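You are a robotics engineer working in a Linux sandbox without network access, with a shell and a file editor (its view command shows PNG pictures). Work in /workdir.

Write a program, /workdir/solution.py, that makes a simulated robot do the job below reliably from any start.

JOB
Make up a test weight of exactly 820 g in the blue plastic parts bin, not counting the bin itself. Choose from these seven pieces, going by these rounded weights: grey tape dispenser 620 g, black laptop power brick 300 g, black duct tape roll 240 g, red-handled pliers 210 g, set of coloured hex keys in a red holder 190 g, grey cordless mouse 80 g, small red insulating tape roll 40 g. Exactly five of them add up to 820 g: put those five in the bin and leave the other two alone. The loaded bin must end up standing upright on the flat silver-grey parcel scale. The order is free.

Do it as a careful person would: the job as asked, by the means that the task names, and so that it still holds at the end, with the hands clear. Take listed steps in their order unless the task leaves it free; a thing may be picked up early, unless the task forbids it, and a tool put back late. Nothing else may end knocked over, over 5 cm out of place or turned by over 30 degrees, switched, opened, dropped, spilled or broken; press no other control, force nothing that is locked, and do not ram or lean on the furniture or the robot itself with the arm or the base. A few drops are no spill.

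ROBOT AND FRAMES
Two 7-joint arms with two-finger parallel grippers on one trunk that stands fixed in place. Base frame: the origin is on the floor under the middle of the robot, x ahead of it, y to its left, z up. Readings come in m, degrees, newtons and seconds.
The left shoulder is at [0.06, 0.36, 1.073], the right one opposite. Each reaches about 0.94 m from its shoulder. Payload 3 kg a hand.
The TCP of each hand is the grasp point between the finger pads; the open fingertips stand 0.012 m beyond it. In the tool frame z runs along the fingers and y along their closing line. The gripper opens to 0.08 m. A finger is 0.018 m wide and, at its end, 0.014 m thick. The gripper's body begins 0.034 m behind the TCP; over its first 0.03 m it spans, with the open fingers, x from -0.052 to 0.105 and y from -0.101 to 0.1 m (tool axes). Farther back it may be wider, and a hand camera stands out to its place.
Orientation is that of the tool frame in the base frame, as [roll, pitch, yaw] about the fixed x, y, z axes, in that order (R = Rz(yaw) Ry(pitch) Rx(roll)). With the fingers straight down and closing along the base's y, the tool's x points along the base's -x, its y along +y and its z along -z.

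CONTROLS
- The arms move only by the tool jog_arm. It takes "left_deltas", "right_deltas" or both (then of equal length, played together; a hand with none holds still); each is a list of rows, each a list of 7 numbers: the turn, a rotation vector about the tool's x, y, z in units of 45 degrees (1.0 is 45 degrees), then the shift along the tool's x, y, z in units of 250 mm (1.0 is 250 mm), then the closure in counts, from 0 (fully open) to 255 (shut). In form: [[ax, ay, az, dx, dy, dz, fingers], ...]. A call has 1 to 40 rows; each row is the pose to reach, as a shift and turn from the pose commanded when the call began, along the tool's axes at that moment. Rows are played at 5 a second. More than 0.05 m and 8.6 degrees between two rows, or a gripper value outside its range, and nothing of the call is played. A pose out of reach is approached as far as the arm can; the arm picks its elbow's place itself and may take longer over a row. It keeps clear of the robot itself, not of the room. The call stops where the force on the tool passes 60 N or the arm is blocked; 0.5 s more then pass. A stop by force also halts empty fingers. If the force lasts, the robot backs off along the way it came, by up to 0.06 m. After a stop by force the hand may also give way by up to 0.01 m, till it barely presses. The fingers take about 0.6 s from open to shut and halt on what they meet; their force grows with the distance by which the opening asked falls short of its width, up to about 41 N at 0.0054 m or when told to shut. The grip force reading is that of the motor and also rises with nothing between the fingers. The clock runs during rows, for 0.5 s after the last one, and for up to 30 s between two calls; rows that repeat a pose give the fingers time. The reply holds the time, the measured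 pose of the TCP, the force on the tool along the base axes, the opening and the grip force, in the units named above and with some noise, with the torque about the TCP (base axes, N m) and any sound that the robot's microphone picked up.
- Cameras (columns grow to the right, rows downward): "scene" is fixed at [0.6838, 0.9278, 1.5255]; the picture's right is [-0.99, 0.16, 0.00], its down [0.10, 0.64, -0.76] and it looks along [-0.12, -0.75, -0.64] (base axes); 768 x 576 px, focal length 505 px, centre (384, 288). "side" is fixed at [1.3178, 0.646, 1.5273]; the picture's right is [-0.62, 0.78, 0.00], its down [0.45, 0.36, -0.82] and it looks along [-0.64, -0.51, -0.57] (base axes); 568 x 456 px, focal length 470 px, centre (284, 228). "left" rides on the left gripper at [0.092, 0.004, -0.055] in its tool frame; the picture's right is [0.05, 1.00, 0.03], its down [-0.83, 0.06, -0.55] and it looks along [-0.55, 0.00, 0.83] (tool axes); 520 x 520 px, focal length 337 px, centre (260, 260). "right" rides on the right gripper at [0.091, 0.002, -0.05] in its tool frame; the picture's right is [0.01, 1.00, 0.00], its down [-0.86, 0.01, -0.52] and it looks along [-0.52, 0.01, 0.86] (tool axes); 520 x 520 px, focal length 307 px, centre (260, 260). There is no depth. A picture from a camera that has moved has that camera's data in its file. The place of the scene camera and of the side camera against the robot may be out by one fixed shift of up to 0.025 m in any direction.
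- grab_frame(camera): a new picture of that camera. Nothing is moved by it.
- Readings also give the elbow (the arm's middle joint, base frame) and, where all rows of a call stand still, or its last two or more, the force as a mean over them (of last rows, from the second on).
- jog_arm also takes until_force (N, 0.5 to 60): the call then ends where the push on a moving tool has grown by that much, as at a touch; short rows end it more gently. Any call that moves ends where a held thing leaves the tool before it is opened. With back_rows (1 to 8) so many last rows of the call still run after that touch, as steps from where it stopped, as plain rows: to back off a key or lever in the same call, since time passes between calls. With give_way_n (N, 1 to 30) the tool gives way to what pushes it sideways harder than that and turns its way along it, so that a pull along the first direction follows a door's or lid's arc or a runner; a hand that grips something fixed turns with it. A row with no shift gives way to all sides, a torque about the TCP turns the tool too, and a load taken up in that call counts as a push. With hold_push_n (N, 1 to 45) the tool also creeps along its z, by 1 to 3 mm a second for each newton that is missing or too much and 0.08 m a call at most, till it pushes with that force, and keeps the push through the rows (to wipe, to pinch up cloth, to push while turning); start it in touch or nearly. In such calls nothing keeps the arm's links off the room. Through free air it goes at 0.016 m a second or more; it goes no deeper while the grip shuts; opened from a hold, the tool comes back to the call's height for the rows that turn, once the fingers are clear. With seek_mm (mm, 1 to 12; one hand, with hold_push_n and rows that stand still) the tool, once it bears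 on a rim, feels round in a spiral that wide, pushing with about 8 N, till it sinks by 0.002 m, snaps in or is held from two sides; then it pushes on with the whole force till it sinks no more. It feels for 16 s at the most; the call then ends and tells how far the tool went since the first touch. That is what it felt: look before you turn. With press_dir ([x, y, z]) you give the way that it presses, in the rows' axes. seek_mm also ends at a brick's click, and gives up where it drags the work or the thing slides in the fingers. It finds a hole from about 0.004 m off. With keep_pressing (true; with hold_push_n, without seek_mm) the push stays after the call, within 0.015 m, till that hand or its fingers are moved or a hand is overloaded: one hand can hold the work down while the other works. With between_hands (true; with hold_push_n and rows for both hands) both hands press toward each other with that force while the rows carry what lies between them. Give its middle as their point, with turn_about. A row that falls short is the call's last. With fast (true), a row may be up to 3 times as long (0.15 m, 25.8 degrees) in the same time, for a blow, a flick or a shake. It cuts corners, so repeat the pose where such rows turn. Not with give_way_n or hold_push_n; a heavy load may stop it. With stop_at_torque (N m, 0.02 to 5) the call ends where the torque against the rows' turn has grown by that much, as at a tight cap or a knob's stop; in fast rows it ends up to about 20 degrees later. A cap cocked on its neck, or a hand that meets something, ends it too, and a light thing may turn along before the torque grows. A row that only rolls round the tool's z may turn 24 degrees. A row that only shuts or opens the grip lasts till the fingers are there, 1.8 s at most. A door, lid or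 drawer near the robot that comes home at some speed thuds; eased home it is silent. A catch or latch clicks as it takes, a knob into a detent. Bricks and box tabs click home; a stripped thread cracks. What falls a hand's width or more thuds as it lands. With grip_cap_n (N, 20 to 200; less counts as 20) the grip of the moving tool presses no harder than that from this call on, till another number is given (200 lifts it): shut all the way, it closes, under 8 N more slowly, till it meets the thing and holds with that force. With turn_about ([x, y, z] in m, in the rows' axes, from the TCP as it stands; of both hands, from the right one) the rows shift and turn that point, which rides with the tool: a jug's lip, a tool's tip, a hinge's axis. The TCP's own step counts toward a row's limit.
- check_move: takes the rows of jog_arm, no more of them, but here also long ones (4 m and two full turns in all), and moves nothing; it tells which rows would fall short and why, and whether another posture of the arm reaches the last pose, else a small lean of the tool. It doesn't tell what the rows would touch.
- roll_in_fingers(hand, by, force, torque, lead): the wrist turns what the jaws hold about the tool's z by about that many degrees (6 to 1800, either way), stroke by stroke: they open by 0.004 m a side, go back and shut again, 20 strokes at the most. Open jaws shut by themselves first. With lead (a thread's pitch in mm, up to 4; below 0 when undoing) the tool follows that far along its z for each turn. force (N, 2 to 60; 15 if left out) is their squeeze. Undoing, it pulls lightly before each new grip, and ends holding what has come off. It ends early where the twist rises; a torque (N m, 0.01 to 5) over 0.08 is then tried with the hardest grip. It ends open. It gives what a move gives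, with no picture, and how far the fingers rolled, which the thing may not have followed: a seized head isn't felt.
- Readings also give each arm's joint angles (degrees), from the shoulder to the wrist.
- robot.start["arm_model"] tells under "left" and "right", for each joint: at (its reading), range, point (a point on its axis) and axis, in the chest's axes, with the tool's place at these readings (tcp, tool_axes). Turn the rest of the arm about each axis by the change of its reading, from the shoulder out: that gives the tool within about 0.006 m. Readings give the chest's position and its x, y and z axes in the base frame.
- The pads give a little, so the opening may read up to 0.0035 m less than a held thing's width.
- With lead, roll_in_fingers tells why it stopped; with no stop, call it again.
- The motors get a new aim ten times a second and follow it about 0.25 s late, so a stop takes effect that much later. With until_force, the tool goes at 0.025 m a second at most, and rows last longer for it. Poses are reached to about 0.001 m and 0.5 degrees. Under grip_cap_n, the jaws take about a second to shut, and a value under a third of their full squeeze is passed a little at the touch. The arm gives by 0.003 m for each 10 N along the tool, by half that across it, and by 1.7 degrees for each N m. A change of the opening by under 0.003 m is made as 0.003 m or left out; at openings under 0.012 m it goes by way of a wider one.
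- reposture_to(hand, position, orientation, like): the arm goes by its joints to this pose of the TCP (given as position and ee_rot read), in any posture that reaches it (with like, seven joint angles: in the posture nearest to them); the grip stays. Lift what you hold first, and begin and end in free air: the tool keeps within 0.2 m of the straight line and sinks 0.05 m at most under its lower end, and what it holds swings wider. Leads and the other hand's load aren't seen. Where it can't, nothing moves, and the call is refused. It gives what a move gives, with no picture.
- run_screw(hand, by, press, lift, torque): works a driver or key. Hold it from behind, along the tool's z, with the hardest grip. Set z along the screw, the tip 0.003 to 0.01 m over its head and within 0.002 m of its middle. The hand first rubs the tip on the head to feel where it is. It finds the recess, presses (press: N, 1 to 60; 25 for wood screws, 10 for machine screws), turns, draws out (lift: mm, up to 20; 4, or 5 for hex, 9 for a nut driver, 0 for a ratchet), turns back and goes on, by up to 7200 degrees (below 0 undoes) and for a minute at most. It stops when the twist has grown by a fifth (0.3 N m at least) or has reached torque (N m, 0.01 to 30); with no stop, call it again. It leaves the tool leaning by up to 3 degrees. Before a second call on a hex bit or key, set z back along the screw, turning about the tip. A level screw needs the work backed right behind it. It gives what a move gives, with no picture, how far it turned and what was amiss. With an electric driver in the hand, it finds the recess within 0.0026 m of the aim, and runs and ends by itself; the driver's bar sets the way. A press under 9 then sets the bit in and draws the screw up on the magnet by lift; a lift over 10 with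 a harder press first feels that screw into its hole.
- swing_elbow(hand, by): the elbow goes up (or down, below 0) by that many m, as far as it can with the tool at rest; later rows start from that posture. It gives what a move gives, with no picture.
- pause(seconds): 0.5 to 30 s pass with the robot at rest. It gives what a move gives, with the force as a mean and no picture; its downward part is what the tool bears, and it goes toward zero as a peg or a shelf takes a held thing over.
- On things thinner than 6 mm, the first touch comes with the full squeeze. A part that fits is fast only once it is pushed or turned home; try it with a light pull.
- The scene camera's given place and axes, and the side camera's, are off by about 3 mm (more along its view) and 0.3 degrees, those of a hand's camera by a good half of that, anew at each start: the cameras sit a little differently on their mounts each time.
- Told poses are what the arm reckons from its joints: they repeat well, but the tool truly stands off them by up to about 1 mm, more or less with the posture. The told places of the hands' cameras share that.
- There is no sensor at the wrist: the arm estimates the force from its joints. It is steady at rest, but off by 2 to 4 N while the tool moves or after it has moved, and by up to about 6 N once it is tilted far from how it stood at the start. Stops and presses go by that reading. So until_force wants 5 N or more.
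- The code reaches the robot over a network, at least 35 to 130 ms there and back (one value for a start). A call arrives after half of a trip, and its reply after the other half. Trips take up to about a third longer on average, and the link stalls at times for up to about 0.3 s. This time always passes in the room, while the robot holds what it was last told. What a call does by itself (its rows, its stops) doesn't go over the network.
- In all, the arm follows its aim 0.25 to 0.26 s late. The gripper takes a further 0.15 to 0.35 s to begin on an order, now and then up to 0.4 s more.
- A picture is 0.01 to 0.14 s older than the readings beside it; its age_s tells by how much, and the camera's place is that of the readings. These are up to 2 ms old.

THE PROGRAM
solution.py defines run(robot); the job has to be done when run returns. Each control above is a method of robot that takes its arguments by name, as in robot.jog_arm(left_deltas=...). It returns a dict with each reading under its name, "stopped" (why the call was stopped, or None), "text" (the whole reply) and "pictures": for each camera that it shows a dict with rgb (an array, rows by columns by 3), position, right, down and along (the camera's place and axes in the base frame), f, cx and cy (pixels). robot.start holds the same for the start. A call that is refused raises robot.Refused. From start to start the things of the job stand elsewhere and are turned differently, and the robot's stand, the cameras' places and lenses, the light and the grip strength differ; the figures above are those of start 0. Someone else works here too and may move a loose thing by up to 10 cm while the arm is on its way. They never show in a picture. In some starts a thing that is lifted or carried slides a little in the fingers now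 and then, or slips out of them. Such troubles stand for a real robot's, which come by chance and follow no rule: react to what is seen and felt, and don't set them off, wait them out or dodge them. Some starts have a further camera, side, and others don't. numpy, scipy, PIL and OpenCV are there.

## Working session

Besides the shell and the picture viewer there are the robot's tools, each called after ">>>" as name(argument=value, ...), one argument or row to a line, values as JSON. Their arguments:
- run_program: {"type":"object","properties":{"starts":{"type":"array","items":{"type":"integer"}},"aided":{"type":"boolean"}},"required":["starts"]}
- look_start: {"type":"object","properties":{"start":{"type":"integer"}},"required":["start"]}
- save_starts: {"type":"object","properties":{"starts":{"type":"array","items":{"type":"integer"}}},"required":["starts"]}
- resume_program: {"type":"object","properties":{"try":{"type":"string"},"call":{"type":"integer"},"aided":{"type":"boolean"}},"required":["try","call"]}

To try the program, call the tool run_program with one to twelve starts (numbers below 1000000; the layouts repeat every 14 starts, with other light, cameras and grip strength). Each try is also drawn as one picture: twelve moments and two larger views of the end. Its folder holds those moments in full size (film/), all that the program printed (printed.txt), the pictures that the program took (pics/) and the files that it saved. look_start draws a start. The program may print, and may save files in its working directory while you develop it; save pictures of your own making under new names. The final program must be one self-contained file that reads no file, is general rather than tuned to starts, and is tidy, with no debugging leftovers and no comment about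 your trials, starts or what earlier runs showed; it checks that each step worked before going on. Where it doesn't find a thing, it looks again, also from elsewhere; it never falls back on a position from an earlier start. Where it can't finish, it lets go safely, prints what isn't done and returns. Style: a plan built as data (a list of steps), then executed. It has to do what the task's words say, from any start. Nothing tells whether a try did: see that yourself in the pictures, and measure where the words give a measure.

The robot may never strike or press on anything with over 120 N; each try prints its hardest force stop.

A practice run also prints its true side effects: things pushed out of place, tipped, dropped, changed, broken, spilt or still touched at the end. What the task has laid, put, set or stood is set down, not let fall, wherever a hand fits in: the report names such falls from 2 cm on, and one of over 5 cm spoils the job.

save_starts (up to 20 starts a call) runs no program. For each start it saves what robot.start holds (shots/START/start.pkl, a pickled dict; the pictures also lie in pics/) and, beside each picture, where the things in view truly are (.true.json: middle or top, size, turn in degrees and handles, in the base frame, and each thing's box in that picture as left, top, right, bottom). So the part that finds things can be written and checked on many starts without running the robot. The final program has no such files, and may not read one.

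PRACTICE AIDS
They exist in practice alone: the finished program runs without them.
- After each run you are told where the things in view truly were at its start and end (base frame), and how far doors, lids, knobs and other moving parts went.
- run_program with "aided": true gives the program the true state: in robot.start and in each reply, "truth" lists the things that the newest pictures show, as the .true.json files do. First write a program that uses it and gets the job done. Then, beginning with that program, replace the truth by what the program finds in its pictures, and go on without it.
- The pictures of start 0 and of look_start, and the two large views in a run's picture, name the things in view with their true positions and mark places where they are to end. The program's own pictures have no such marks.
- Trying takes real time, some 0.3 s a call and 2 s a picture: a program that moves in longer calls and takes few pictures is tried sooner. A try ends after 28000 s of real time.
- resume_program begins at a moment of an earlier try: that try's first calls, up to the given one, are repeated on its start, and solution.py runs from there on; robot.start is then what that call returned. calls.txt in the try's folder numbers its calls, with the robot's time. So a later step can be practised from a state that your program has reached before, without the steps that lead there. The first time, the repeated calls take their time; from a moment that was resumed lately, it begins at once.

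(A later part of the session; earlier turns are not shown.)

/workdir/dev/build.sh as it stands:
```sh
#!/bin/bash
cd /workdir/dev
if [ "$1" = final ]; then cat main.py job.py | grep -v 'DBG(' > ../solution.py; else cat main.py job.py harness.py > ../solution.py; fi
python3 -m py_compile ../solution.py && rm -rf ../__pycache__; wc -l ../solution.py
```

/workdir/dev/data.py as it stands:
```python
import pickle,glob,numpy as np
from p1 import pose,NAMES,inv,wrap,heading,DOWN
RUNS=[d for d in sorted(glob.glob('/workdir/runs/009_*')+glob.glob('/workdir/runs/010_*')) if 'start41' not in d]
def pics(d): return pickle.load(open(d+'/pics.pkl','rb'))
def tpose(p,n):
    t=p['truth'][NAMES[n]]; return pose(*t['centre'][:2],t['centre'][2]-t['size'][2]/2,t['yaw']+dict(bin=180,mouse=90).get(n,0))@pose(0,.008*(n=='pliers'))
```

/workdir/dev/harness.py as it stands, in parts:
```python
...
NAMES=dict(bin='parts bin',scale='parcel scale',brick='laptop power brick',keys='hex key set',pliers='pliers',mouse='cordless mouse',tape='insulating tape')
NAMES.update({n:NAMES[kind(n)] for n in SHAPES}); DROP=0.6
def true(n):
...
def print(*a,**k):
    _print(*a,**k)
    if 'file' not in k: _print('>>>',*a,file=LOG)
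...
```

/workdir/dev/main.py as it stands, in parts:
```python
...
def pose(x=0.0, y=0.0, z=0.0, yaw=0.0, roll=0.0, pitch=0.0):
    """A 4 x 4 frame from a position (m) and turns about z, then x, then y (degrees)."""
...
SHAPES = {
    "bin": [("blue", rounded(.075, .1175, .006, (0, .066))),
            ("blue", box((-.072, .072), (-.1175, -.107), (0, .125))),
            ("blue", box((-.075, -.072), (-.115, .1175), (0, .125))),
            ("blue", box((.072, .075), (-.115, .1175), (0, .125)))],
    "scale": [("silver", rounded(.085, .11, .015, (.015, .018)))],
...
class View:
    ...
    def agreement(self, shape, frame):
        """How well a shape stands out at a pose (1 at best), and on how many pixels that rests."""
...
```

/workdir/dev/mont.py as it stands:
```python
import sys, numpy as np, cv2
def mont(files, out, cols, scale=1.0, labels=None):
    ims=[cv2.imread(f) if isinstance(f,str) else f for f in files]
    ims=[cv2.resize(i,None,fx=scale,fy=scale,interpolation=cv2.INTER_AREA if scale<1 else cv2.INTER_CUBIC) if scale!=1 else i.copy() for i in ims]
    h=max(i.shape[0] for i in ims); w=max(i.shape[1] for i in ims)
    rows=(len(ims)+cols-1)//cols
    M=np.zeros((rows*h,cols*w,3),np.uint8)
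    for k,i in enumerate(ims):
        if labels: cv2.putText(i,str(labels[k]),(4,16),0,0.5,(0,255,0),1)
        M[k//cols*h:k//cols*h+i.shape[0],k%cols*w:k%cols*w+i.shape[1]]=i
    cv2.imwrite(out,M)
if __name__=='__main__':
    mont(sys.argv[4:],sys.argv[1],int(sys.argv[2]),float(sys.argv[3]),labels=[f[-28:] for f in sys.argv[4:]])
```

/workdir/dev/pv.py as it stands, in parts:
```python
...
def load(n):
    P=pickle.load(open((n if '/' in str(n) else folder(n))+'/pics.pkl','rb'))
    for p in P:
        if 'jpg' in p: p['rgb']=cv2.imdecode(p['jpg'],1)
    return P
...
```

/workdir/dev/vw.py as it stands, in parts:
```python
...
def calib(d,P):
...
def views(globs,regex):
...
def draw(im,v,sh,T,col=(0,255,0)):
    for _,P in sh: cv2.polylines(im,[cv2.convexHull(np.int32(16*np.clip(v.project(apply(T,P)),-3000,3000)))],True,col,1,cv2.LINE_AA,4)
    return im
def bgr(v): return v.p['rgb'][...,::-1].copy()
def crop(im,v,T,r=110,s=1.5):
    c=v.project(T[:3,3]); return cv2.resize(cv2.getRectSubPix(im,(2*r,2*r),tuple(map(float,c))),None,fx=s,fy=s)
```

```bash
cd /workdir/dev; sed -n 310,600p job.py; sed -n 326,360p main.py
```

```text
        self.lift(tilt)
        way = self.way_down(self.slot(name) @ pose(yaw=turn), lean)
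        self.travel(arm, up(way[0], .165 - piece.slot[2, 3]))
        DBG(arm.look())
        short = arm.feel(*way)
        DBG("short", name, None, short)
        if self.slipped() or short > .03:
            raise Trouble(f"the {title(name)} did not go down into the bin")
        self.let_go(self.slot(name) @ tilted(lean), .006)
        if not self.seen_in_bin(name):
            raise Trouble(f"the {title(name)} cannot be seen in the bin")

    def let_go(self, frame, play):
        name, arm, self.held = self.held, self.grasp.arm, None
        self.note(name, frame)
        if over("bin", self.where["bin"], frame, .07):
            self.left_at_bin[kind(name)] = name
        arm.set_opening(arm.gap + play)
        arm.rise(.045)

    def recover(self):
        """Leaves both hands empty after trouble: what is still held goes back to where it came from."""
        if not self.held:
            return
        arm, origin = self.grasp.arm, self.where.pop(self.held, None)
        arm.set_opening(0)
        if not self.slipped() and origin is not None:
            arm.rise(.03)
            self.set_down(origin)
            return
        if not self.slipped():
            arm.feel(up(arm.at, self.ground - arm.at[2, 3]))
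        frame = arm.at @ inv(self.grasp.grip)
        self.dropped.add(kind(self.held))
        self.let_go(pose(*frame[:2, 3], self.ground, heading(frame)), .012)

    # -- choosing grasps

    def entry_cost(self, name, slot, grip):
        """How awkward it is to lower a piece into its slot with a grip."""
        piece = PIECES[name]
        return max(self.cost(self.loader, slot @ tilted(angle) @ grip, piece.width, "bin") for angle in set(piece.tilts))

    def loading_cost(self, frame, side):
        """How awkward it is to fill a bin that stands at a pose."""
        return sum(min(self.entry_cost(name, frame @ mirrored(PIECES[name].slot, side, 0), mirrored(hold, side, 1) @ DOWN)
                       for hold in PIECES[name].holds) for name in LOADING_ORDER)

    def bin_grasp(self, name):
        """A pinch on a long wall, to stand the bin across the scale and clear of its button."""
        options, opening = [], .05
        for turn, skew, shift in itertools.product((90, -90), (0, -8, 8, 16, 24), (0, .012, -.012, .024, -.024)):
            goal = self.where["scale"] @ pose(0, .014 - min(skew, 0) / 1000, PLATE, turn + skew) @ pose(0, shift)
            base = (min(self.loading_cost(goal, side) for side in (1, -1)) + abs(skew) / 200 + 5 * abs(shift)
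                    + self.space(name).risk(apply(up(goal, .03), underside(name)), .02))
            for wall, yaw, pitch in itertools.product((.0735, -.0735), (90, -90), (0, 12, -12)):
                grip = pose(wall, 0, .105, yaw, pitch=pitch) @ DOWN
                tools = self.where[name] @ grip, goal @ grip
                swing = abs(self.loader.twist(tools[0]) - self.loader.twist(tools[1]))
                cost = base + sum(self.cost(self.loader, tool, opening, name) for tool in tools) + swing / 1000 + abs(pitch) / 30
                options.append(Grasp(cost, name, self.loader, grip, .003, opening, goal))
        return cheapest(options)

    def loading_grips(self, name):
        """The grips with which a piece can be put in its slot, each with its cost."""
        piece, grips = PIECES[name], []
        for hold in piece.holds:
            grip = mirrored(hold, self.side, 1) @ DOWN
            cost = max(self.loader.strain(self.slot(name) @ tilted(angle) @ grip) for angle in piece.tilts)
            grips += [(cost, pose(yaw=turn) @ grip) for turn in piece.turns]
        least = cheapest(grips)[0]
        return [(cost - least, grip) for cost, grip in grips if cost < least + 1]

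    def loading_grasp(self, name, frame):
        """The grasp with which a piece that lies at a pose goes straight into the bin."""
        piece = PIECES[name]
        opening = piece.width + .016
        return cheapest(Grasp(cost + max(self.cost(self.loader, frame @ tilted(angle) @ grip, opening, name)
                                         for angle in {0, piece.tilts[1]}),
                              name, self.loader, grip, piece.width, opening, None)
                        for cost, grip in self.loading_grips(name))

    def free_spots(self, name):
        """Poses on the bare table from which a piece can go into the bin, each with its cost."""
        inland = ndimage.distance_transform_edt(self.table)[::8, ::8] * CELL > .11
        spots = []
        for place in ZONE[::8, ::8][inland & (norm(ZONE[::8, ::8] - [.62, 0], axis=-1) < .22)]:
            for yaw in range(0, max(PIECES[name].turns[1:2] or [360]), 30):
                frame = pose(*place, self.ground, yaw)
                crowding = self.space(name).risk(apply(frame, underside(name)), .05)
                if crowding < .9:
                    spots.append((crowding + 2 * self.loading_grasp(name, frame).cost, frame))
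        if not spots:
            raise Trouble("there is no free place on the table")
        return sorted(spots, key=lambda spot: spot[0])

    def pinches(self, name):
        """The best ways of picking a piece up where it lies.  Far out, the hand has to lean or grip askew."""
        piece, styles, grasps = PIECES[name], [], []
        for (x, width), skew, pitch, play in itertools.product(
                piece.pinches, (0, 12, -12, 24, -24), (0, 14, -14, 22, -22, 28, -28, 38), (.016, .008)):
            opening = (width + .018 * abs(np.sin(np.radians(skew)))) / np.cos(np.radians(skew)) + play
            bias = abs(skew) / 60 + abs(pitch) / 200 + 5 * abs(x) + 10 * (.016 - play)
            if opening < Arm.OPEN + .001:
                styles += [(bias, x, turn + skew, pitch, width, opening) for turn in {*piece.turns, 180}]
        least, height = np.inf, corners(name)[:, 2].max()
        for bias, x, yaw, pitch, width, opening in sorted(styles):
            if bias > least + .3:
                break
            grip = pose(x, yaw=yaw, pitch=pitch) @ DOWN
            grip = up(grip, max(.003, height - .033) - apply(grip, finger_points(opening))[:, 2].min())
            for arm in self.arms:
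                cost = bias + self.cost(arm, self.where[name] @ grip, opening, name)
                grasps.append(Grasp(cost, name, arm, grip, width, opening, None))
                least = min(least, cost)
        return sorted(grasps, key=lambda grasp: grasp.cost)[:25]

    def dragging(self, name, target):
        """The best way to slide a piece 8 cm towards a target, with the closed fingers pressed on its top."""
        frame, options = self.where[name], []
        top = apply(frame, np.array([.03 * (kind(name) == "pliers"), 0, corners(name)[:, 2].max()]))
        for bearing in np.radians(range(0, 360, 30)):
            shifts = [pose(far * np.cos(bearing), far * np.sin(bearing)) for far in (.02, .04, .06, .08)]
            goal = shifts[-1] @ frame
            base = (2 + 8 * (norm((goal - target)[:2, 3]) - norm((frame - target)[:2, 3]))
                    + max(self.space(name).risk(apply(shift @ frame, underside(name)), .01) for shift in shifts))
            for arm, yaw, pitch in itertools.product(self.arms, range(0, 360, 20), (0, 20, -20, 35, -30)):
                tool = pose(*top, yaw, pitch=pitch) @ DOWN @ pose(.009 * np.sign(pitch), 0, -FINGERTIP)
                cost = base + abs(pitch) / 200 + max(self.cost(arm, at, 0, name) for at in (tool, shifts[-1] @ tool))
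                options.append(Grasp(cost, name, arm, inv(frame) @ tool, 0, 0, goal))
        return cheapest(options)

    def piece_grasp(self, name):
        """The grasp for the bin if the piece lies well for it, else one that takes it to a better place."""
        frame = self.where[name]
        best = self.loading_grasp(name, frame)
        if best.opening > Arm.OPEN or frame[2, 2] < .999 or abs(frame[2, 3] - self.ground) > .004:
            best = best._replace(cost=np.inf)
        if best.cost < .35:
            return best
        spots = self.free_spots(name)
        for pinch, (cost, goal) in itertools.product(self.pinches(name), spots):
            cost += .3 + pinch.cost
            for turn in PIECES[name].turns:
                if cost < best.cost:
                    end = goal @ pose(yaw=turn)
                    more = self.cost(pinch.arm, end @ pinch.grip, pinch.width + .012, name)
                    best = cheapest([best, pinch._replace(cost=cost + more, goal=end)])
        return best if best.cost < 1.3 else cheapest([best, self.dragging(name, spots[0][1])])

    # -- checking the bin

    def check_bin(self):
        """Makes sure that the bin stands on the scale and off the button, and tells how its inside looks."""
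        view = self.inspect(self.loader, "bin", heading(self.slot("brick")))
        self.bin_checked = self.bin_on_scale()
        if not self.bin_checked:
            raise Trouble("the bin does not stand well on the scale")
        layers = {**view.maps, "light": cv2.GaussianBlur(view.light, (0, 0), 2)}
        return {key: view.sample(layer, apply(self.where["bin"], INSIDE)) for key, layer in layers.items()}

    def bin_on_scale(self):
        scale, frame = self.where["scale"], self.where["bin"]
        return norm((frame - scale)[:2, 3]) < .04 and abs(apply(inv(frame) @ scale, BUTTON)[0]) > .085

    def seen_in_bin(self, name):
        """Counts a piece as loaded if a patch of its colour has appeared in the bin."""
        colour, area = PIECES[name].patch
        before, now = self.contents, self.check_bin()
        lighter = now["light"] - before["light"]
        fresh = (now[colour] > .5) & ((before[colour] < .5) | (lighter > np.median(lighter) + .35))
        DBG("loaded", name, self.slot(name), ndimage.binary_opening(fresh).sum() * .04 / area)
        if ndimage.binary_opening(fresh).sum() * .04 > area / 2:
            self.loaded.append(name)
            self.note(name, self.slot(name) @ tilted(PIECES[name].tilts[0]))
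            self.contents = now
        return name in self.loaded

    # -- the steps of the plan

    def survey(self):
        self.bin_checked = False
        self.views = {arm: self.tour(arm) for arm in self.arms}
        if self.ground is None:
            for arm, views in self.views.items():
                arm.palette = palette(views)
                for view in views:
                    view.classify(*arm.palette)
            self.ground = table_height(sum(self.views.values(), []))
        self.map_table()
        self.loader = min(self.arms, key=lambda arm: norm(self.where["scale"][:3, 3] - arm.shoulder))

    def feel_table(self):
        """Touches the table for its exact height, and trims the cameras by that."""
        inland = ndimage.distance_transform_edt(self.table & (abs(ZONE[..., 1]) < .7))[::6, ::6] * CELL > .07
        tools = [pose(*place, self.ground + FINGERTIP, yaw) @ DOWN for place in ZONE[::6, ::6][inland] for yaw in (0, 90, -90)]
        _, arm, tool = cheapest((self.cost(arm, tool, .03) + self.space().risk(arm.bulk(tool), .06) + abs(tool[1, 3]) / 4
                                 + self.space().risk(apply(tool, finger_points(.03)), .06), arm, tool)
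                                for arm in self.arms for tool in tools if arm.strain(tool) < 1)
        arm.opening = .02
        self.travel(arm, up(tool, .06))
        short = arm.feel(up(tool, .01), *arm.route(up(tool, .01), up(tool, -.015), .002))
        ground = arm.at[2, 3] - FINGERTIP
        arm.rise(.08)
        if not .003 < short < .025:
            raise Trouble("the hand did not meet the table where it was seen")
        self.ground, self.where = ground, {}
        for arm, views in self.views.items():
            change = camera_offset(views, self.ground)
            arm.offset += change
            for view in views:
                view.eye += view.tool[:3, :3] @ change
        self.map_table()

    def move_bin(self):
        if not self.bin_on_scale():
            self.inspect(self.loader, "scale", heading(self.where["scale"]) + 90)
            self.pick(self.approach("bin", self.bin_grasp))
            self.lift()
            self.set_down(self.grasp.goal)
            self.survey()
        if not self.loaded:
            self.side = min((1, -1), key=lambda side: self.loading_cost(self.where["bin"], side))
        contents = self.check_bin()
        self.contents = self.contents or contents

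    def load(self, name):
        if not self.bin_checked:
            self.move_bin()
        if name in self.left_at_bin and self.seen_in_bin(self.left_at_bin[name]):
            return
        for _ in range(5):
            grasp = self.approach(name, self.piece_grasp)
            if grasp.goal is None:
                self.pick(grasp)
                self.put_in()
                return
            if grasp.opening:
                self.pick(grasp)
                self.lift()
                self.set_down(grasp.goal)
            else:
                self.drag(grasp)
        raise Trouble(f"the {title(name)} cannot be brought to a good place")

    def clear_hands(self):
        for arm in self.arms:
            self.travel(arm, arm.rest)


# vital: the steps that follow make no sense without this one.
Step = namedtuple("Step", "text action arguments vital")
PLAN = [
    Step("look over the table", Job.survey, (), True),
    Step("feel the height of the table", Job.feel_table, (), True),
    Step("stand the bin on the scale", Job.move_bin, (), True),
    *(Step(f"put the {title(name)} in the bin", Job.load, (name,), False) for name in LOADING_ORDER),
]
FINISH = Step("take the hands away", Job.clear_hands, (), False)
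PATIENCE = 12  # a slip uses up one of these, other trouble two


def carry_out(job, step, errors):
    """Tries a step till it works.  After trouble the hands are emptied and the table is looked over anew."""
    setbacks = 0
    while setbacks < PATIENCE:
        try:
            job.recover()
            if setbacks and step.action not in (Job.survey, Job.clear_hands):
                job.survey()
            step.action(job, *step.arguments)
            return True
        except errors as trouble:
            print(f"Trying to {step.text}: {trouble}.")
            setbacks += 1 if isinstance(trouble, Slip) else 2
    return False


def run(robot):
    job, errors, done = Job(robot), (Trouble, robot.Refused), []
    for step in PLAN:
        if carry_out(job, step, errors):
            done.append(step)
        elif step.vital:
            break
    if carry_out(job, FINISH, errors):
        done.append(FINISH)
    left = [step.text for step in PLAN + [FINISH] if step not in done]
    print("Not done: " + "; ".join(left) + "." if left else "The bin stands on the scale with the five pieces in it.")

    def score(self, shape, frame):
        window, masks = self.paint(shape, frame)
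        return sum(self.contrast(colour)[window][mask].sum() for colour, mask in masks.items())

    def agreement(self, shape, frame):
        """How well a shape stands out at a pose (1 at best), and on how many pixels that rests."""
        window, masks = self.paint(shape, frame, border=24)
        seen = self.open[window] > 0
        if not seen.any():
            return 0.0, 0
        rim = int(np.clip(.008 * self.focal / norm(frame[:3, 3] - self.eye), 2, 22))
        brush = np.ones((2 * rim + 1, 2 * rim + 1))
        marks, pixels = [], 0
        for colour, mask in masks.items():
            inside = mask & seen
            edge = (cv2.erode(np.uint8(mask), brush) < mask) & seen
            around = (cv2.dilate(np.uint8(mask), brush) > mask) & seen
            if min(edge.sum(), around.sum()) >= 20:
                found = self.maps[colour][window]
                marks.append(min(found[inside].mean(), found[edge].mean()) - found[around].mean())
                pixels += inside.sum()
        return (np.mean(marks), pixels) if marks else (0.0, 0)


def palette(views):
    """How a camera renders grey (its own fingers) and the wood of the table."""
    links = []
    for view in views:
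        patch = box([.008], view.gap / 2 + np.array([.006, .016]), (-.01, -.018))
        window, masks = view.paint([("grey", part) for part in both_sides(patch)], view.tool)
        links.append(np.dstack([view.chroma, view.light])[window][masks["grey"]])
    links = np.vstack(links)
    neutral = np.median(links[links[:, 2] >= np.median(links[:, 2]), :2], axis=0)
    top = level(LIKELY_HEIGHT)[ZONE[:, 0, 0] > .58]
```

```bash
cd /workdir/dev; sed -i 's/DROP=0.6/DROP=0.0/' harness.py; ./build.sh; cat lg.sh; cat ed.py; cat pv.py
```

```text
1327 ../solution.py
#!/bin/bash
# lg.sh run start regex
grep -E "$3" /workdir/runs/$(printf %03d $1)_start$2/log.txt | grep -v tour | sed -E 's/<(look_at|inspect|set_down|pick|move_bin|load|approach)//g; s/np.float64//g; s/ +/ /g' | cut -c1-${4:-170}
class F:
    def __init__(s,f): s.f=f; s.t=open(f).read()
    def sub(s,old,new,n=1):
        assert s.t.count(old)==n,(old,s.t.count(old)); s.t=s.t.replace(old,new)
    def between(s,a,b,new):
        i=s.t.index(a); k=s.t.index(b,i); s.t=s.t[:i]+new+s.t[k:]
    def save(s): open(s.f,'w').write(s.t)
m=F('/workdir/dev/main.py'); j=F('/workdir/dev/job.py'); h=F('/workdir/dev/harness.py')
def save(): m.save(); j.save(); h.save()
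import sys,pickle,glob,re,cv2
from mont import mont
def folder(n):
    n=str(n)
    if '_' in n: a,b=n.split('_'); return glob.glob(f'/workdir/runs/{int(a):03d}_start{b}')[0]
    return glob.glob(f'/workdir/runs/{int(n):03d}_*')[0]
def load(n):
    P=pickle.load(open((n if '/' in str(n) else folder(n))+'/pics.pkl','rb'))
    for p in P:
        if 'jpg' in p: p['rgb']=cv2.imdecode(p['jpg'],1)
    return P
if __name__=='__main__':
    P=[(n,i,p) for n in sys.argv[1].split(',') for i,p in enumerate(load(n)) if re.search(sys.argv[2],f"#{i} {p['tag']} {p['cam']}")]
    mont([p['rgb'][...,::-1].copy() for n,i,p in P],'/workdir/view/a.jpg',int(sys.argv[3]),float(sys.argv[4]),[f"{n} {i} {p['tag'].split('<')[0]}" for n,i,p in P]); print(len(P))
```

>>> run_program(
  starts=[0,3,5,7,9,10,11,13],
  aided=true,
)

```text
start 0: the program ran to its end; ended at 605 s after 277 calls; force stops 0; side effects: none; picture: runs/018_start0/film.png
truly, at the start (base frame, m): laptop power brick middle [0.651, 0.528, 0.797], turned 94.0 degrees; parts bin middle [0.704, -0.151, 0.846], turned 113.0 degrees; hex key set middle [0.692, 0.223, 0.798], turned 176.0 degrees; pliers middle [0.731, 0.37, 0.791], turned 67.0 degrees; cordless mouse middle [0.82, 0.118, 0.802], turned 42.0 degrees; insulating tape middle [0.681, 0.091, 0.793], turned -102.0 degrees; parcel scale middle [0.827, -0.428, 0.793], turned -172.0 degrees
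truly, at the end (base frame, m): laptop power brick middle [0.801, -0.46, 0.819], turned 121.0 degrees; parts bin middle [0.807, -0.455, 0.864], turned 121.0 degrees; hex key set middle [0.86, -0.429, 0.82], turned 122.0 degrees; pliers middle [0.764, -0.453, 0.843], turned -126.0 degrees; cordless mouse middle [0.817, -0.449, 0.851], turned 26.0 degrees; insulating tape middle [0.883, -0.45, 0.843], turned -127.0 degrees; parcel scale middle [0.827, -0.428, 0.793], turned -172.0 degrees; light switch rocker middle [0.074, -0.713, 1.196], turned to 7.0 degrees (shut -7.0, open 7.0)
truly, parts that move: light switch rocker turns from -7 (shut) to 7 (open) degrees: 7 at the start, 7 to 7 on the way, 7 at the end; sixteen amp breaker lever turns from -35 (shut) to 35 (open) degrees: -35 at the start, -35 to -35 on the way, -35 at the end; parcel scale tare button slides from 0 (shut) to 2 (open) mm: -0 at the start, -0 to -0 on the way, -0 at the end
The bin stands on the scale with the five pieces in it.

start 3: the program ran to its end; ended at 615 s after 264 calls; force stops 0; side effects: none; picture: runs/018_start3/film.png
truly, at the start (base frame, m): laptop power brick middle [0.698, 0.102, 0.785], turned -23.0 degrees; parts bin middle [0.639, -0.278, 0.833], turned -34.0 degrees; hex key set middle [0.785, 0.425, 0.785], turned -38.0 degrees; pliers middle [0.728, 0.232, 0.779], turned 165.0 degrees; cordless mouse middle [0.812, -0.005, 0.789], turned -108.0 degrees; insulating tape middle [0.61, -0.004, 0.78], turned 82.0 degrees; parcel scale middle [0.684, -0.561, 0.78], turned 165.0 degrees; parcel scale tare button middle [0.653, -0.464, 0.79], slid to -0.0 (shut 0.0, open 0.002); lid middle [0.653, 0.585, 0.981], turned -85.0 degrees
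truly, at the end (base frame, m): laptop power brick middle [0.674, -0.572, 0.807], turned -105.0 degrees; parts bin middle [0.68, -0.572, 0.851], turned 75.0 degrees; hex key set middle [0.737, -0.596, 0.807], turned -106.0 degrees; pliers middle [0.651, -0.544, 0.829], turned -177.0 degrees; cordless mouse middle [0.69, -0.586, 0.838], turned 160.0 degrees; insulating tape middle [0.739, -0.622, 0.83], turned 78.0 degrees; parcel scale middle [0.684, -0.561, 0.78], turned 165.0 degrees; lid middle [0.653, 0.585, 0.981], turned -85.0 degrees; water bottle middle [0.653, 0.585, 0.877], turned -85.0 degrees; parcel scale tare button middle [0.653, -0.464, 0.79], slid to -0.0 (shut 0.0, open 0.002)
truly, parts that move: parcel scale tare button slides from 0 (shut) to 2 (open) mm: -0 at the start, -0 to -0 on the way, -0 at the end; sixteen amp breaker lever turns from -35 (shut) to 35 (open) degrees: -35 at the start, -35 to -35 on the way, -35 at the end
The bin stands on the scale with the five pieces in it.

start 5: the program ran to its end; ended at 882 s after 405 calls; force stops 0; side effects: none; picture: runs/018_start5/film.png
truly, at the start (base frame, m): laptop power brick middle [0.683, 0.465, 0.785], turned 0.0 degrees; parts bin middle [0.654, -0.197, 0.834], turned 107.0 degrees; hex key set middle [0.807, -0.01, 0.786], turned 107.0 degrees; pliers middle [0.705, 0.237, 0.779], turned 90.0 degrees; cordless mouse middle [0.78, 0.157, 0.79], turned 170.0 degrees; insulating tape middle [0.614, -0.061, 0.781], turned 72.0 degrees; parcel scale middle [0.734, -0.456, 0.781], turned 8.0 degrees; parcel scale tare button middle [0.801, -0.533, 0.791], slid to -0.0 (shut 0.0, open 0.002)
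truly, at the end (base frame, m): laptop power brick middle [0.723, -0.442, 0.807], turned -81.0 degrees; parts bin middle [0.73, -0.441, 0.852], turned 100.0 degrees; hex key set middle [0.789, -0.438, 0.808], turned 97.0 degrees; pliers middle [0.692, -0.428, 0.83], turned -150.0 degrees; cordless mouse middle [0.742, -0.45, 0.839], turned -174.0 degrees; insulating tape middle [0.802, -0.463, 0.831], turned -106.0 degrees; parcel scale middle [0.734, -0.456, 0.781], turned 8.0 degrees
truly, parts that move: parcel scale tare button slides from 0 (shut) to 2 (open) mm: -0 at the start, -0 to -0 on the way, -0 at the end; sixteen amp breaker lever turns from -35 (shut) to 35 (open) degrees: -35 at the start, -35 to -35 on the way, -35 at the end
Trying to put the hex keys in the bin: it slipped out of the fingers.
Trying to put the insulating tape in the bin: it slipped out of the fingers.
Trying to put the insulating tape in the bin: it slipped out of the fingers.
The bin stands on the scale with the five pieces in it.

start 7: the program ran to its end; ended at 627 s after 272 calls; force stops 0; side effects: none; picture: runs/018_start7/film.png
truly, at the start (base frame, m): laptop power brick middle [0.735, 0.161, 0.789], turned 179.0 degrees; parts bin middle [0.634, -0.11, 0.838], turned -104.0 degrees; hex key set middle [0.682, 0.235, 0.789], turned 4.0 degrees; pliers middle [0.669, 0.321, 0.783], turned 7.0 degrees; cordless mouse middle [0.648, 0.48, 0.793], turned -144.0 degrees; insulating tape middle [0.598, 0.112, 0.785], turned -62.0 degrees; parcel scale middle [0.737, -0.399, 0.784], turned -17.0 degrees
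truly, at the end (base frame, m): laptop power brick middle [0.737, -0.386, 0.811], turned 72.0 degrees; parts bin middle [0.743, -0.388, 0.856], turned 73.0 degrees; hex key set middle [0.798, -0.413, 0.811], turned -106.0 degrees; pliers middle [0.71, -0.367, 0.849], turned 162.0 degrees; cordless mouse middle [0.737, -0.395, 0.843], turned 162.0 degrees; insulating tape middle [0.794, -0.436, 0.835], turned -67.0 degrees; parcel scale middle [0.737, -0.399, 0.784], turned -17.0 degrees; pen pot middle [0.573, 0.732, 0.824], turned -139.0 degrees
truly, parts that move: sixteen amp breaker lever turns from -35 (shut) to 35 (open) degrees: -35 at the start, -35 to -35 on the way, -35 at the end; parcel scale tare button slides from 0 (shut) to 2 (open) mm: -0 at the start, -0 to -0 on the way, -0 at the end
The bin stands on the scale with the five pieces in it.

start 9: the program ran to its end; ended at 591 s after 259 calls; force stops 0; side effects: none; picture: runs/018_start9/film.png
truly, at the start (base frame, m): laptop power brick middle [0.73, 0.466, 0.785], turned 12.0 degrees; parts bin middle [0.7, -0.162, 0.834], turned -169.0 degrees; hex key set middle [0.819, 0.099, 0.786], turned 162.0 degrees; pliers middle [0.775, 0.34, 0.779], turned -113.0 degrees; cordless mouse middle [0.655, 0.148, 0.79], turned 133.0 degrees; insulating tape middle [0.606, 0.018, 0.781], turned 66.0 degrees; parcel scale middle [0.733, -0.445, 0.781], turned 102.0 degrees; parcel scale tare button middle [0.805, -0.374, 0.791], slid to -0.0 (shut 0.0, open 0.002)
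truly, at the end (base frame, m): laptop power brick middle [0.722, -0.452, 0.807], turned -168.0 degrees; parts bin middle [0.721, -0.446, 0.852], turned -169.0 degrees; hex key set middle [0.7, -0.388, 0.808], turned 11.0 degrees; pliers middle [0.728, -0.48, 0.842], turned -85.0 degrees; cordless mouse middle [0.717, -0.436, 0.839], turned -70.0 degrees; insulating tape middle [0.674, -0.39, 0.831], turned 8.0 degrees; parcel scale middle [0.733, -0.445, 0.781], turned 102.0 degrees; mug middle [0.636, 0.62, 0.819], turned 102.0 degrees
truly, parts that move: parcel scale tare button slides from 0 (shut) to 2 (open) mm: -0 at the start, -0 to -0 on the way, -0 at the end; sixteen amp breaker lever turns from -35 (shut) to 35 (open) degrees: -35 at the start, -35 to -35 on the way, -35 at the end
The bin stands on the scale with the five pieces in it.

start 10: the program ran to its end; ended at 1218 s after 563 calls; force stops 0; side effects: cordless mouse was let fall 3 cm into its place; picture: runs/018_start10/film.png
truly, at the start (base frame, m): laptop power brick middle [0.655, 0.178, 0.804], turned 10.0 degrees; parts bin middle [0.673, -0.229, 0.852], turned -168.0 degrees; hex key set middle [0.75, 0.057, 0.804], turned 112.0 degrees; pliers middle [0.7, 0.339, 0.798], turned -37.0 degrees; cordless mouse middle [0.716, 0.482, 0.808], turned -7.0 degrees; insulating tape middle [0.607, 0.089, 0.799], turned 93.0 degrees; parcel scale middle [0.695, -0.476, 0.799], turned 103.0 degrees
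truly, at the end (base frame, m): laptop power brick middle [0.655, 0.178, 0.804], turned 10.0 degrees; parts bin middle [0.68, -0.477, 0.87], turned -167.0 degrees; hex key set middle [0.659, -0.422, 0.826], turned 13.0 degrees; pliers middle [0.675, -0.504, 0.846], turned -77.0 degrees; cordless mouse middle [0.675, -0.481, 0.83], turned 104.0 degrees; insulating tape middle [0.635, -0.421, 0.849], turned 18.0 degrees; parcel scale middle [0.695, -0.476, 0.799], turned 103.0 degrees
truly, parts that move: sixteen amp breaker lever turns from -35 (shut) to 35 (open) degrees: -35 at the start, -35 to -35 on the way, -35 at the end; parcel scale tare button slides from 0 (shut) to 2 (open) mm: -0 at the start, -0 to -0 on the way, -0 at the end
Trying to put the power brick in the bin: the power brick cannot be made out.
Trying to put the power brick in the bin: the power brick cannot be made out.
Trying to put the power brick in the bin: the power brick cannot be made out.
Trying to put the power brick in the bin: the power brick cannot be made out.
Trying to put the power brick in the bin: the power brick cannot be made out.
Trying to put the power brick in the bin: the power brick cannot be made out.
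Trying to put the mouse in the bin: it slipped out of the fingers.
Trying to put the insulating tape in the bin: it slipped out of the fingers.
Not done: put the power brick in the bin.

start 11: the program ran to its end; ended at 608 s after 259 calls; force stops 0; side effects: none; picture: runs/018_start11/film.png
truly, at the start (base frame, m): laptop power brick middle [0.785, 0.126, 0.803], turned 41.0 degrees; parts bin middle [0.702, -0.141, 0.852], turned 60.0 degrees; hex key set middle [0.73, 0.434, 0.803], turned -124.0 degrees; pliers middle [0.713, 0.286, 0.797], turned -147.0 degrees; cordless mouse middle [0.727, 0.203, 0.807], turned -75.0 degrees; insulating tape middle [0.653, 0.081, 0.799], turned -86.0 degrees; parcel scale middle [0.739, -0.42, 0.798], turned -139.0 degrees; lid middle [0.716, 0.628, 0.999], turned -106.0 degrees; parcel scale tare button middle [0.641, -0.392, 0.808], slid to -0.0 (shut 0.0, open 0.002); pen pot middle [0.585, 0.566, 0.838], turned -157.0 degrees
truly, at the end (base frame, m): laptop power brick middle [0.745, -0.437, 0.825], turned 132.0 degrees; parts bin middle [0.749, -0.431, 0.87], turned 131.0 degrees; hex key set middle [0.791, -0.386, 0.825], turned 132.0 degrees; pliers middle [0.715, -0.449, 0.864], turned -137.0 degrees; cordless mouse middle [0.743, -0.43, 0.857], turned 43.0 degrees; insulating tape middle [0.773, -0.366, 0.849], turned 147.0 degrees; parcel scale middle [0.739, -0.42, 0.798], turned -139.0 degrees; lid middle [0.716, 0.628, 0.999], turned -106.0 degrees; pen pot middle [0.585, 0.566, 0.838], turned -157.0 degrees; water bottle middle [0.716, 0.628, 0.896], turned -106.0 degrees; parcel scale tare button middle [0.641, -0.392, 0.808], slid to -0.0 (shut 0.0, open 0.002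)
truly, parts that move: parcel scale tare button slides from 0 (shut) to 2 (open) mm: -0 at the start, -0 to -0 on the way, -0 at the end; sixteen amp breaker lever turns from -35 (shut) to 35 (open) degrees: -35 at the start, -35 to -35 on the way, -35 at the end
The bin stands on the scale with the five pieces in it.

start 13: the program ran to its end; ended at 580 s after 256 calls; force stops 0; side effects: none; picture: runs/018_start13/film.png
truly, at the start (base frame, m): laptop power brick middle [0.675, 0.425, 0.79], turned 53.0 degrees; parts bin middle [0.639, -0.143, 0.838], turned -151.0 degrees; hex key set middle [0.705, 0.15, 0.79], turned -99.0 degrees; pliers middle [0.721, 0.272, 0.784], turned 8.0 degrees; cordless mouse middle [0.785, 0.08, 0.794], turned -47.0 degrees; insulating tape middle [0.596, 0.104, 0.785], turned -110.0 degrees; parcel scale middle [0.607, -0.444, 0.785], turned -104.0 degrees
truly, at the end (base frame, m): laptop power brick middle [0.616, -0.453, 0.812], turned -15.0 degrees; parts bin middle [0.619, -0.447, 0.856], turned 165.0 degrees; hex key set middle [0.628, -0.386, 0.812], turned 164.0 degrees; pliers middle [0.603, -0.478, 0.845], turned -104.0 degrees; cordless mouse middle [0.611, -0.436, 0.843], turned 90.0 degrees; insulating tape middle [0.602, -0.377, 0.835], turned 153.0 degrees; parcel scale middle [0.607, -0.444, 0.785], turned -104.0 degrees; parcel scale tare button middle [0.51, -0.476, 0.795], slid to -0.0 (shut 0.0, open 0.002)
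truly, parts that move: parcel scale tare button slides from 0 (shut) to 2 (open) mm: -0 at the start, -0 to -0 on the way, -0 at the end; sixteen amp breaker lever turns from -35 (shut) to 35 (open) degrees: -35 at the start, -35 to -35 on the way, -35 at the end
The bin stands on the scale with the five pieces in it.
```

```bash
cd /workdir/dev; ./lg.sh 18 10 '##|>>>' 200 | head -50; python3 pv.py 18_10 'look_at.*brick' 4 .7 >/dev/null; python3 - <<'E'
import pv
P=pv.load('18_10')
from mont import mont
Q=[(i,p) for i,p in enumerate(P) if 'look_at' in p['tag'] and 'brick' in p['tag']][:4]
mont([p['rgb'][...,::-1].copy() for i,p in Q],'/workdir/view/a.jpg',2,1,[str(i) for i,p in Q])
E
```

```text
 ## survey bin at [ 0.671 -0.229 0.789] 12 err [-2.2 0.1 -1. ] 0 1.195
 ## survey scale at [ 0.693 -0.477 0.789] 102 err [-2.1 -0.9 -1.5] -1 1.557
 ## survey brick at [0.654 0.177 0.789] 10 err [-1.1 -0.6 -1.5] 0 0.781
 ## survey tape at [0.605 0.089 0.789] 10 err [-1.7 0.2 -1. ] -83 1.632
 ## survey pliers at [0.702 0.346 0.789] -37 err [-2.7 0.8 -1.5] -0 1.442
 ## survey keys at [0.749 0.058 0.788] 112 err [-1. 1. -1.5] -0 1.166
 ## survey mouse at [0.714 0.482 0.789] 84 err [-2.3 -0.4 -1.5] 1 1.087
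 ## survey bin at [ 0.672 -0.229 0.789] 12 err [-1. -0.3 -0.1] 0 1.224
 ## survey scale at [ 0.693 -0.476 0.789] 103 err [-1.8 -0.1 -0.6] -0 1.689
 ## survey brick at [0.654 0.177 0.789] 10 err [-0.5 -1. -0.6] 0 0.728
 ## survey tape at [0.606 0.089 0.789] 10 err [-1.2 0.3 -0.1] -83 1.694
 ## survey pliers at [0.703 0.345 0.789] -37 err [-1.8 0. -0.6] 0 1.433
 ## survey keys at [0.749 0.058 0.789] 113 err [-1.1 1.2 -0.6] 1 1.177
 ## survey mouse at [0.713 0.482 0.789] 84 err [-2.6 -0. -0.6] 1 1.104
 ## inspect scale at [ 0.693 -0.475 0.789] 103 err [-2.1 0.9 -0.6] -0 1.852
 ## inspect bin at [ 0.672 -0.23 0.789] 12 err [-1. -0.6 -0.1] 0 2.048
 ## grasp bin 0.039 right [-0.073 0. 0.105] [90. 0. 0.] 0.05 (array([ 0.679, -0.478]), 13)
 ## hover bin at [ 0.671 -0.224 0.789] 12 err [-2.2 5.4 -0.1] 0 0.006 1.507 1.717
 ## survey bin at [ 0.677 -0.48 0.807] 14 err [-1.5 -1.6 -0.1] 1 1.237
 ## survey scale at [ 0.694 -0.477 0.789] 103 err [-1.2 -1. -0.6] -0 1.965
 ## survey brick on edge at [ 0.595 -0.493 0.807] -78 err [ -59.6 -670.7 17.4] -88 1.144
 ## survey tape at [0.606 0.089 0.789] 10 err [-0.9 0.1 -0.1] -83 1.675
 ## survey pliers at [0.703 0.345 0.789] -37 err [-1.8 0. -0.6] 0 1.436
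 ## survey keys at [0.749 0.057 0.789] 112 err [-0.7 0. -0.6] 0 1.186
 ## survey mouse at [0.714 0.482 0.789] 82 err [-2.4 -0. -0.6] -1 1.096
 ## inspect bin at [ 0.678 -0.478 0.807] 13 err [-0. -0.1 -0.1] 0 1.935
 ## inspect brick on edge at [ 0.609 -0.465 0.807] -91 err [ -46.5 -643.2 17.4] -101 0.737
 ## inspect brick on edge at [ 0.613 -0.544 0.807] -80 err [ -42.4 -722.2 17.4] -90 0.653
>>> Trying to put the power brick in the bin: the power brick cannot be made out.
 ## survey bin at [ 0.677 -0.479 0.807] 14 err [-1.3 -1.2 -0.1] 1 1.237
 ## survey scale at [ 0.694 -0.477 0.789] 103 err [-1.4 -1. -0.6] -0 2.002
 ## survey brick on edge at [ 0.595 -0.491 0.807] -78 err [ -59.8 -668.7 17.4] -88 1.18
 ## survey tape at [0.606 0.089 0.789] 10 err [-0.9 0.1 -0.1] -83 1.708
 ## survey pliers at [0.703 0.346 0.789] -37 err [-2. 0.2 -0.6] -0 1.435
 ## survey keys at [0.749 0.057 0.789] 112 err [-0.7 0. -0.6] -0 1.192
 ## survey mouse at [0.714 0.482 0.789] 84 err [-2.4 -0.3 -0.6] 1 1.067
 ## inspect bin at [ 0.678 -0.478 0.807] 13 err [ 0. -0.3 -0.1] 0 1.954
 ## inspect brick on edge at [ 0.61 -0.465 0.807] -92 err [ -44.7 -642.6 17.4] -102 0.754
 ## inspect brick on edge at [ 0.609 -0.529 0.807] -80 err [ -46.4 -706.7 17.4] -90 0.61
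>>> Trying to put the power brick in the bin: the power brick cannot be made out.
 ## survey bin at [ 0.677 -0.478 0.807] 13 err [-0.7 -0.5 -0.1] 0 1.225
 ## survey scale at [ 0.694 -0.476 0.789] 103 err [-1.5 0. -0.6] -0 1.992
 ## survey brick on edge at [ 0.595 -0.489 0.807] -78 err [ -60.3 -666.7 17.4] -88 1.187
 ## survey tape at [0.606 0.089 0.789] 10 err [-1.1 -0.1 -0.1] -83 1.686
 ## survey pliers at [0.703 0.345 0.789] -37 err [-1.8 0. -0.6] 0 1.419
 ## survey keys at [0.75 0.057 0.789] 112 err [-0.5 0.1 -0.6] -0 1.184
 ## survey mouse at [0.713 0.482 0.789] 85 err [-2.6 -0.3 -0.6] 2 1.044
 ## inspect bin at [ 0.678 -0.478 0.807] 13 err [-0. -0.1 -0.1] 0 1.96
 ## inspect brick on edge at [ 0.609 -0.468 0.807] -90 err [ -45.8 -646.2 17.4] -100 0.708
 ## inspect brick on edge at [ 0.608 -0.512 0.807] -88 err [ -46.9 -690.4 17.4] -98 0.612
```

```bash
cd /workdir/dev; python3 - <<'E'
import pv
P=pv.load('18_10')
from mont import mont
Q=[(i,P[i]) for i in (0,1,5,6,8,9,10,11)]
mont([p['rgb'][...,::-1].copy() for i,p in Q],'/workdir/view/a.jpg',4,.8,[str(i) for i,p in Q])
E
cat vw.py jb.py
```

```text
import glob,os,pickle,re,sys
def DBG(*a): pass
exec(open('/workdir/dev/main.py').read()+open('/workdir/dev/job.py').read())
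from pv import load,folder; from mont import mont
from data import tpose
np.set_printoptions(precision=3,suppress=True,linewidth=200)
NAMES=dict(bin='parts bin',scale='parcel scale',brick='laptop power brick',keys='hex key set',pliers='pliers',mouse='cordless mouse',tape='insulating tape')
def calib(d,P):
    f=d+'/calib.pkl'
    if not os.path.exists(f):
        C={}; truth={}
        for p in P[:14]: truth.update(p['truth'])
        z0=tpose(dict(truth=truth),'bin')[2,3]
        for c in('left','right'):
            g=[View(p,p['tool'],p['gap']) for p in P[:14] if p['cam']==c]; pal=palette(g)
            for v in g: v.classify(*pal)
            C[c]=pal,camera_offset(g,z0)
        pickle.dump(C,open(f,'wb'))
    return pickle.load(open(f,'rb'))
def views(globs,regex):
    for d in sorted(sum((glob.glob('/workdir/runs/'+g) for g in globs.split(',')),[])):
        if not os.path.exists(d+'/pics.pkl'): continue
        P=pickle.load(open(d+'/pics.pkl','rb'))
        if not os.path.exists(d+'/calib.pkl'): P=load(d)
        C=calib(d,P)
        for i,p in enumerate(P):
            if re.search(regex,f"#{i} {p['tag']} {p['cam']}"):
                p['rgb']=cv2.imdecode(p['jpg'],1)
                v=View(p,p['tool'],p['gap']); v.eye+=v.tool[:3,:3]@C[p['cam']][1]; v.classify(*C[p['cam']][0]); v.p=p; v.id=f"{d.split('/')[-1][1:].replace('start','')}#{i}"
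                yield v
def cls(v):
    m=v.maps; c=lambda k,col:m[k][...,None]*np.array(col)
    return np.uint8(np.clip(c('red',(0,0,255))+ramp(m['blue'],.5,1)[...,None]*[255,0,0]+c('wood',(0,110,110))+c('grey',(120,120,120))+c('black',(100,-100,100)),0,255)*v.open[...,None])
def draw(im,v,sh,T,col=(0,255,0)):
    for _,P in sh: cv2.polylines(im,[cv2.convexHull(np.int32(16*np.clip(v.project(apply(T,P)),-3000,3000)))],True,col,1,cv2.LINE_AA,4)
    return im
def bgr(v): return v.p['rgb'][...,::-1].copy()
def crop(im,v,T,r=110,s=1.5):
    c=v.project(T[:3,3]); return cv2.resize(cv2.getRectSubPix(im,(2*r,2*r),tuple(map(float,c))),None,fx=s,fy=s)
from vw import *
class R: pass
BY={0:'14_0',1:'14_1',2:'14_2',3:'13_3',4:'14_4',5:'14_5',6:'13_6',7:'13_7',8:'14_8',9:'14_9',10:'11_10',11:'14_11',12:'13_12',13:'12_41'}
def make(run,fresh=False):
    d=folder(run); r=R(); r.start=pickle.load(open('../shots/0/start.pkl','rb')); job=Job(r); job.loader=job.arms[1]; f=d+'/map.pkl'
    if fresh or not os.path.exists(f):
        V=list(views(d.split('/')[-1],r'^#(\d|1[0-3]) ')); truth={}
        for v in V: truth.update(v.p['truth'])
        job.views={job.arms[0]:V[:7],job.arms[1]:V[7:]}; job.ground=tpose(dict(truth=truth),'bin')[2,3]; job.map_table()
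        pickle.dump((job.where,job.ground,job.table,job.clutter,truth),open(f,'wb'))
    job.where,job.ground,job.table,job.clutter,job.truth=pickle.load(open(f,'rb'))
    job.ends=ZONE[job.table][:,1].min(),.88
    return job
```

View /workdir/view/a.jpg

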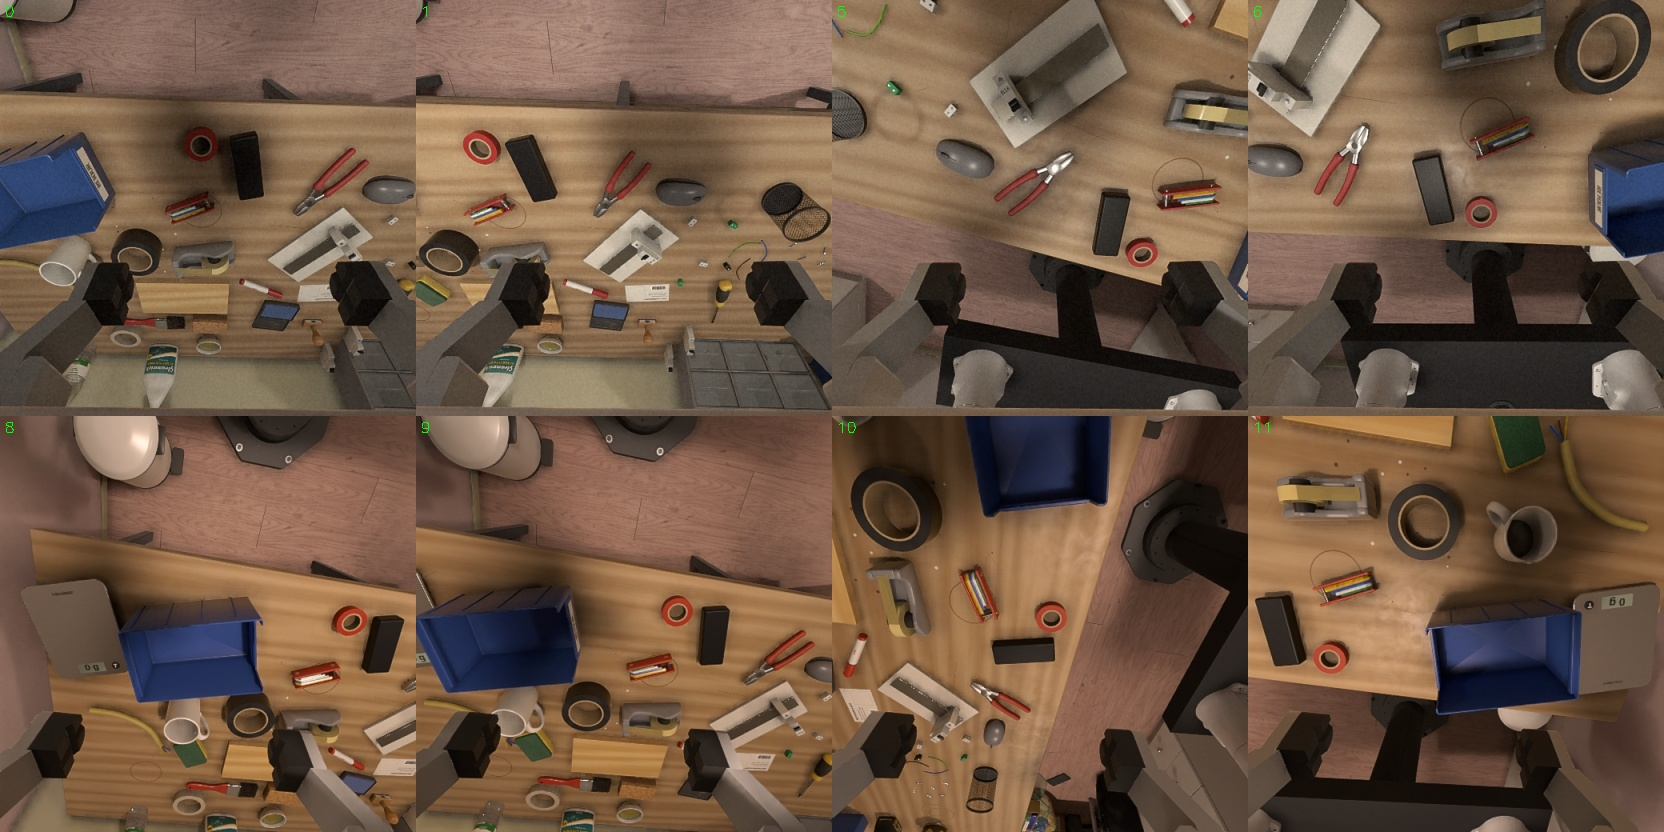

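```bash
cd /workdir/dev; cat > y1.py <<'E'
from vw import *
V=list(views('018_start10',r'^#(\d|1[0-3]) '))
T=pose(.654,.177,.789,10)
for v in V: print(v.id, v.agreement(SHAPES['brick'],T))
print(calib('/workdir/runs/018_start10',None))
ims=[]
for v in V:
    if v.agreement(SHAPES['brick'],T)[1]:
        ims+=[crop(draw(bgr(v),v,SHAPES['brick'],T),v,T,70,2),crop(np.uint8(255*v.maps['black'])[...,None].repeat(3,2),v,T,70,2)]
mont(ims,'/workdir/view/a.jpg',6,1)
E
python3 y1.py
```

```text
18_10#0 (np.float32(0.3526634), np.int64(2828))
18_10#1 (np.float32(0.49509344), np.int64(2860))
18_10#2 (np.float32(0.28534573), np.int64(606))
18_10#3 (np.float32(0.13391875), np.int64(1083))
18_10#4 (np.float32(0.16167063), np.int64(147))
18_10#5 (np.float32(0.41566268), np.int64(2738))
18_10#6 (np.float32(0.52331936), np.int64(3109))
18_10#7 (0.0, 0)
18_10#8 (np.float32(0.24033304), np.int64(2410))
18_10#9 (np.float32(0.3231401), np.int64(2367))
18_10#10 (np.float32(0.30784214), np.int64(2181))
18_10#11 (np.float32(0.3208382), np.int64(3516))
18_10#12 (0.0, 0)
18_10#13 (np.float32(0.025149746), np.int64(1414))
{'left': ((array([ 0.079, -0.098], dtype=float32), array([ 0.219, -0.298])), array([-0., -0.,  0.])), 'right': ((array([ 0.181, -0.169], dtype=float32), array([ 0.311, -0.429])), array([-0.002, -0.002, -0.002]))}
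```

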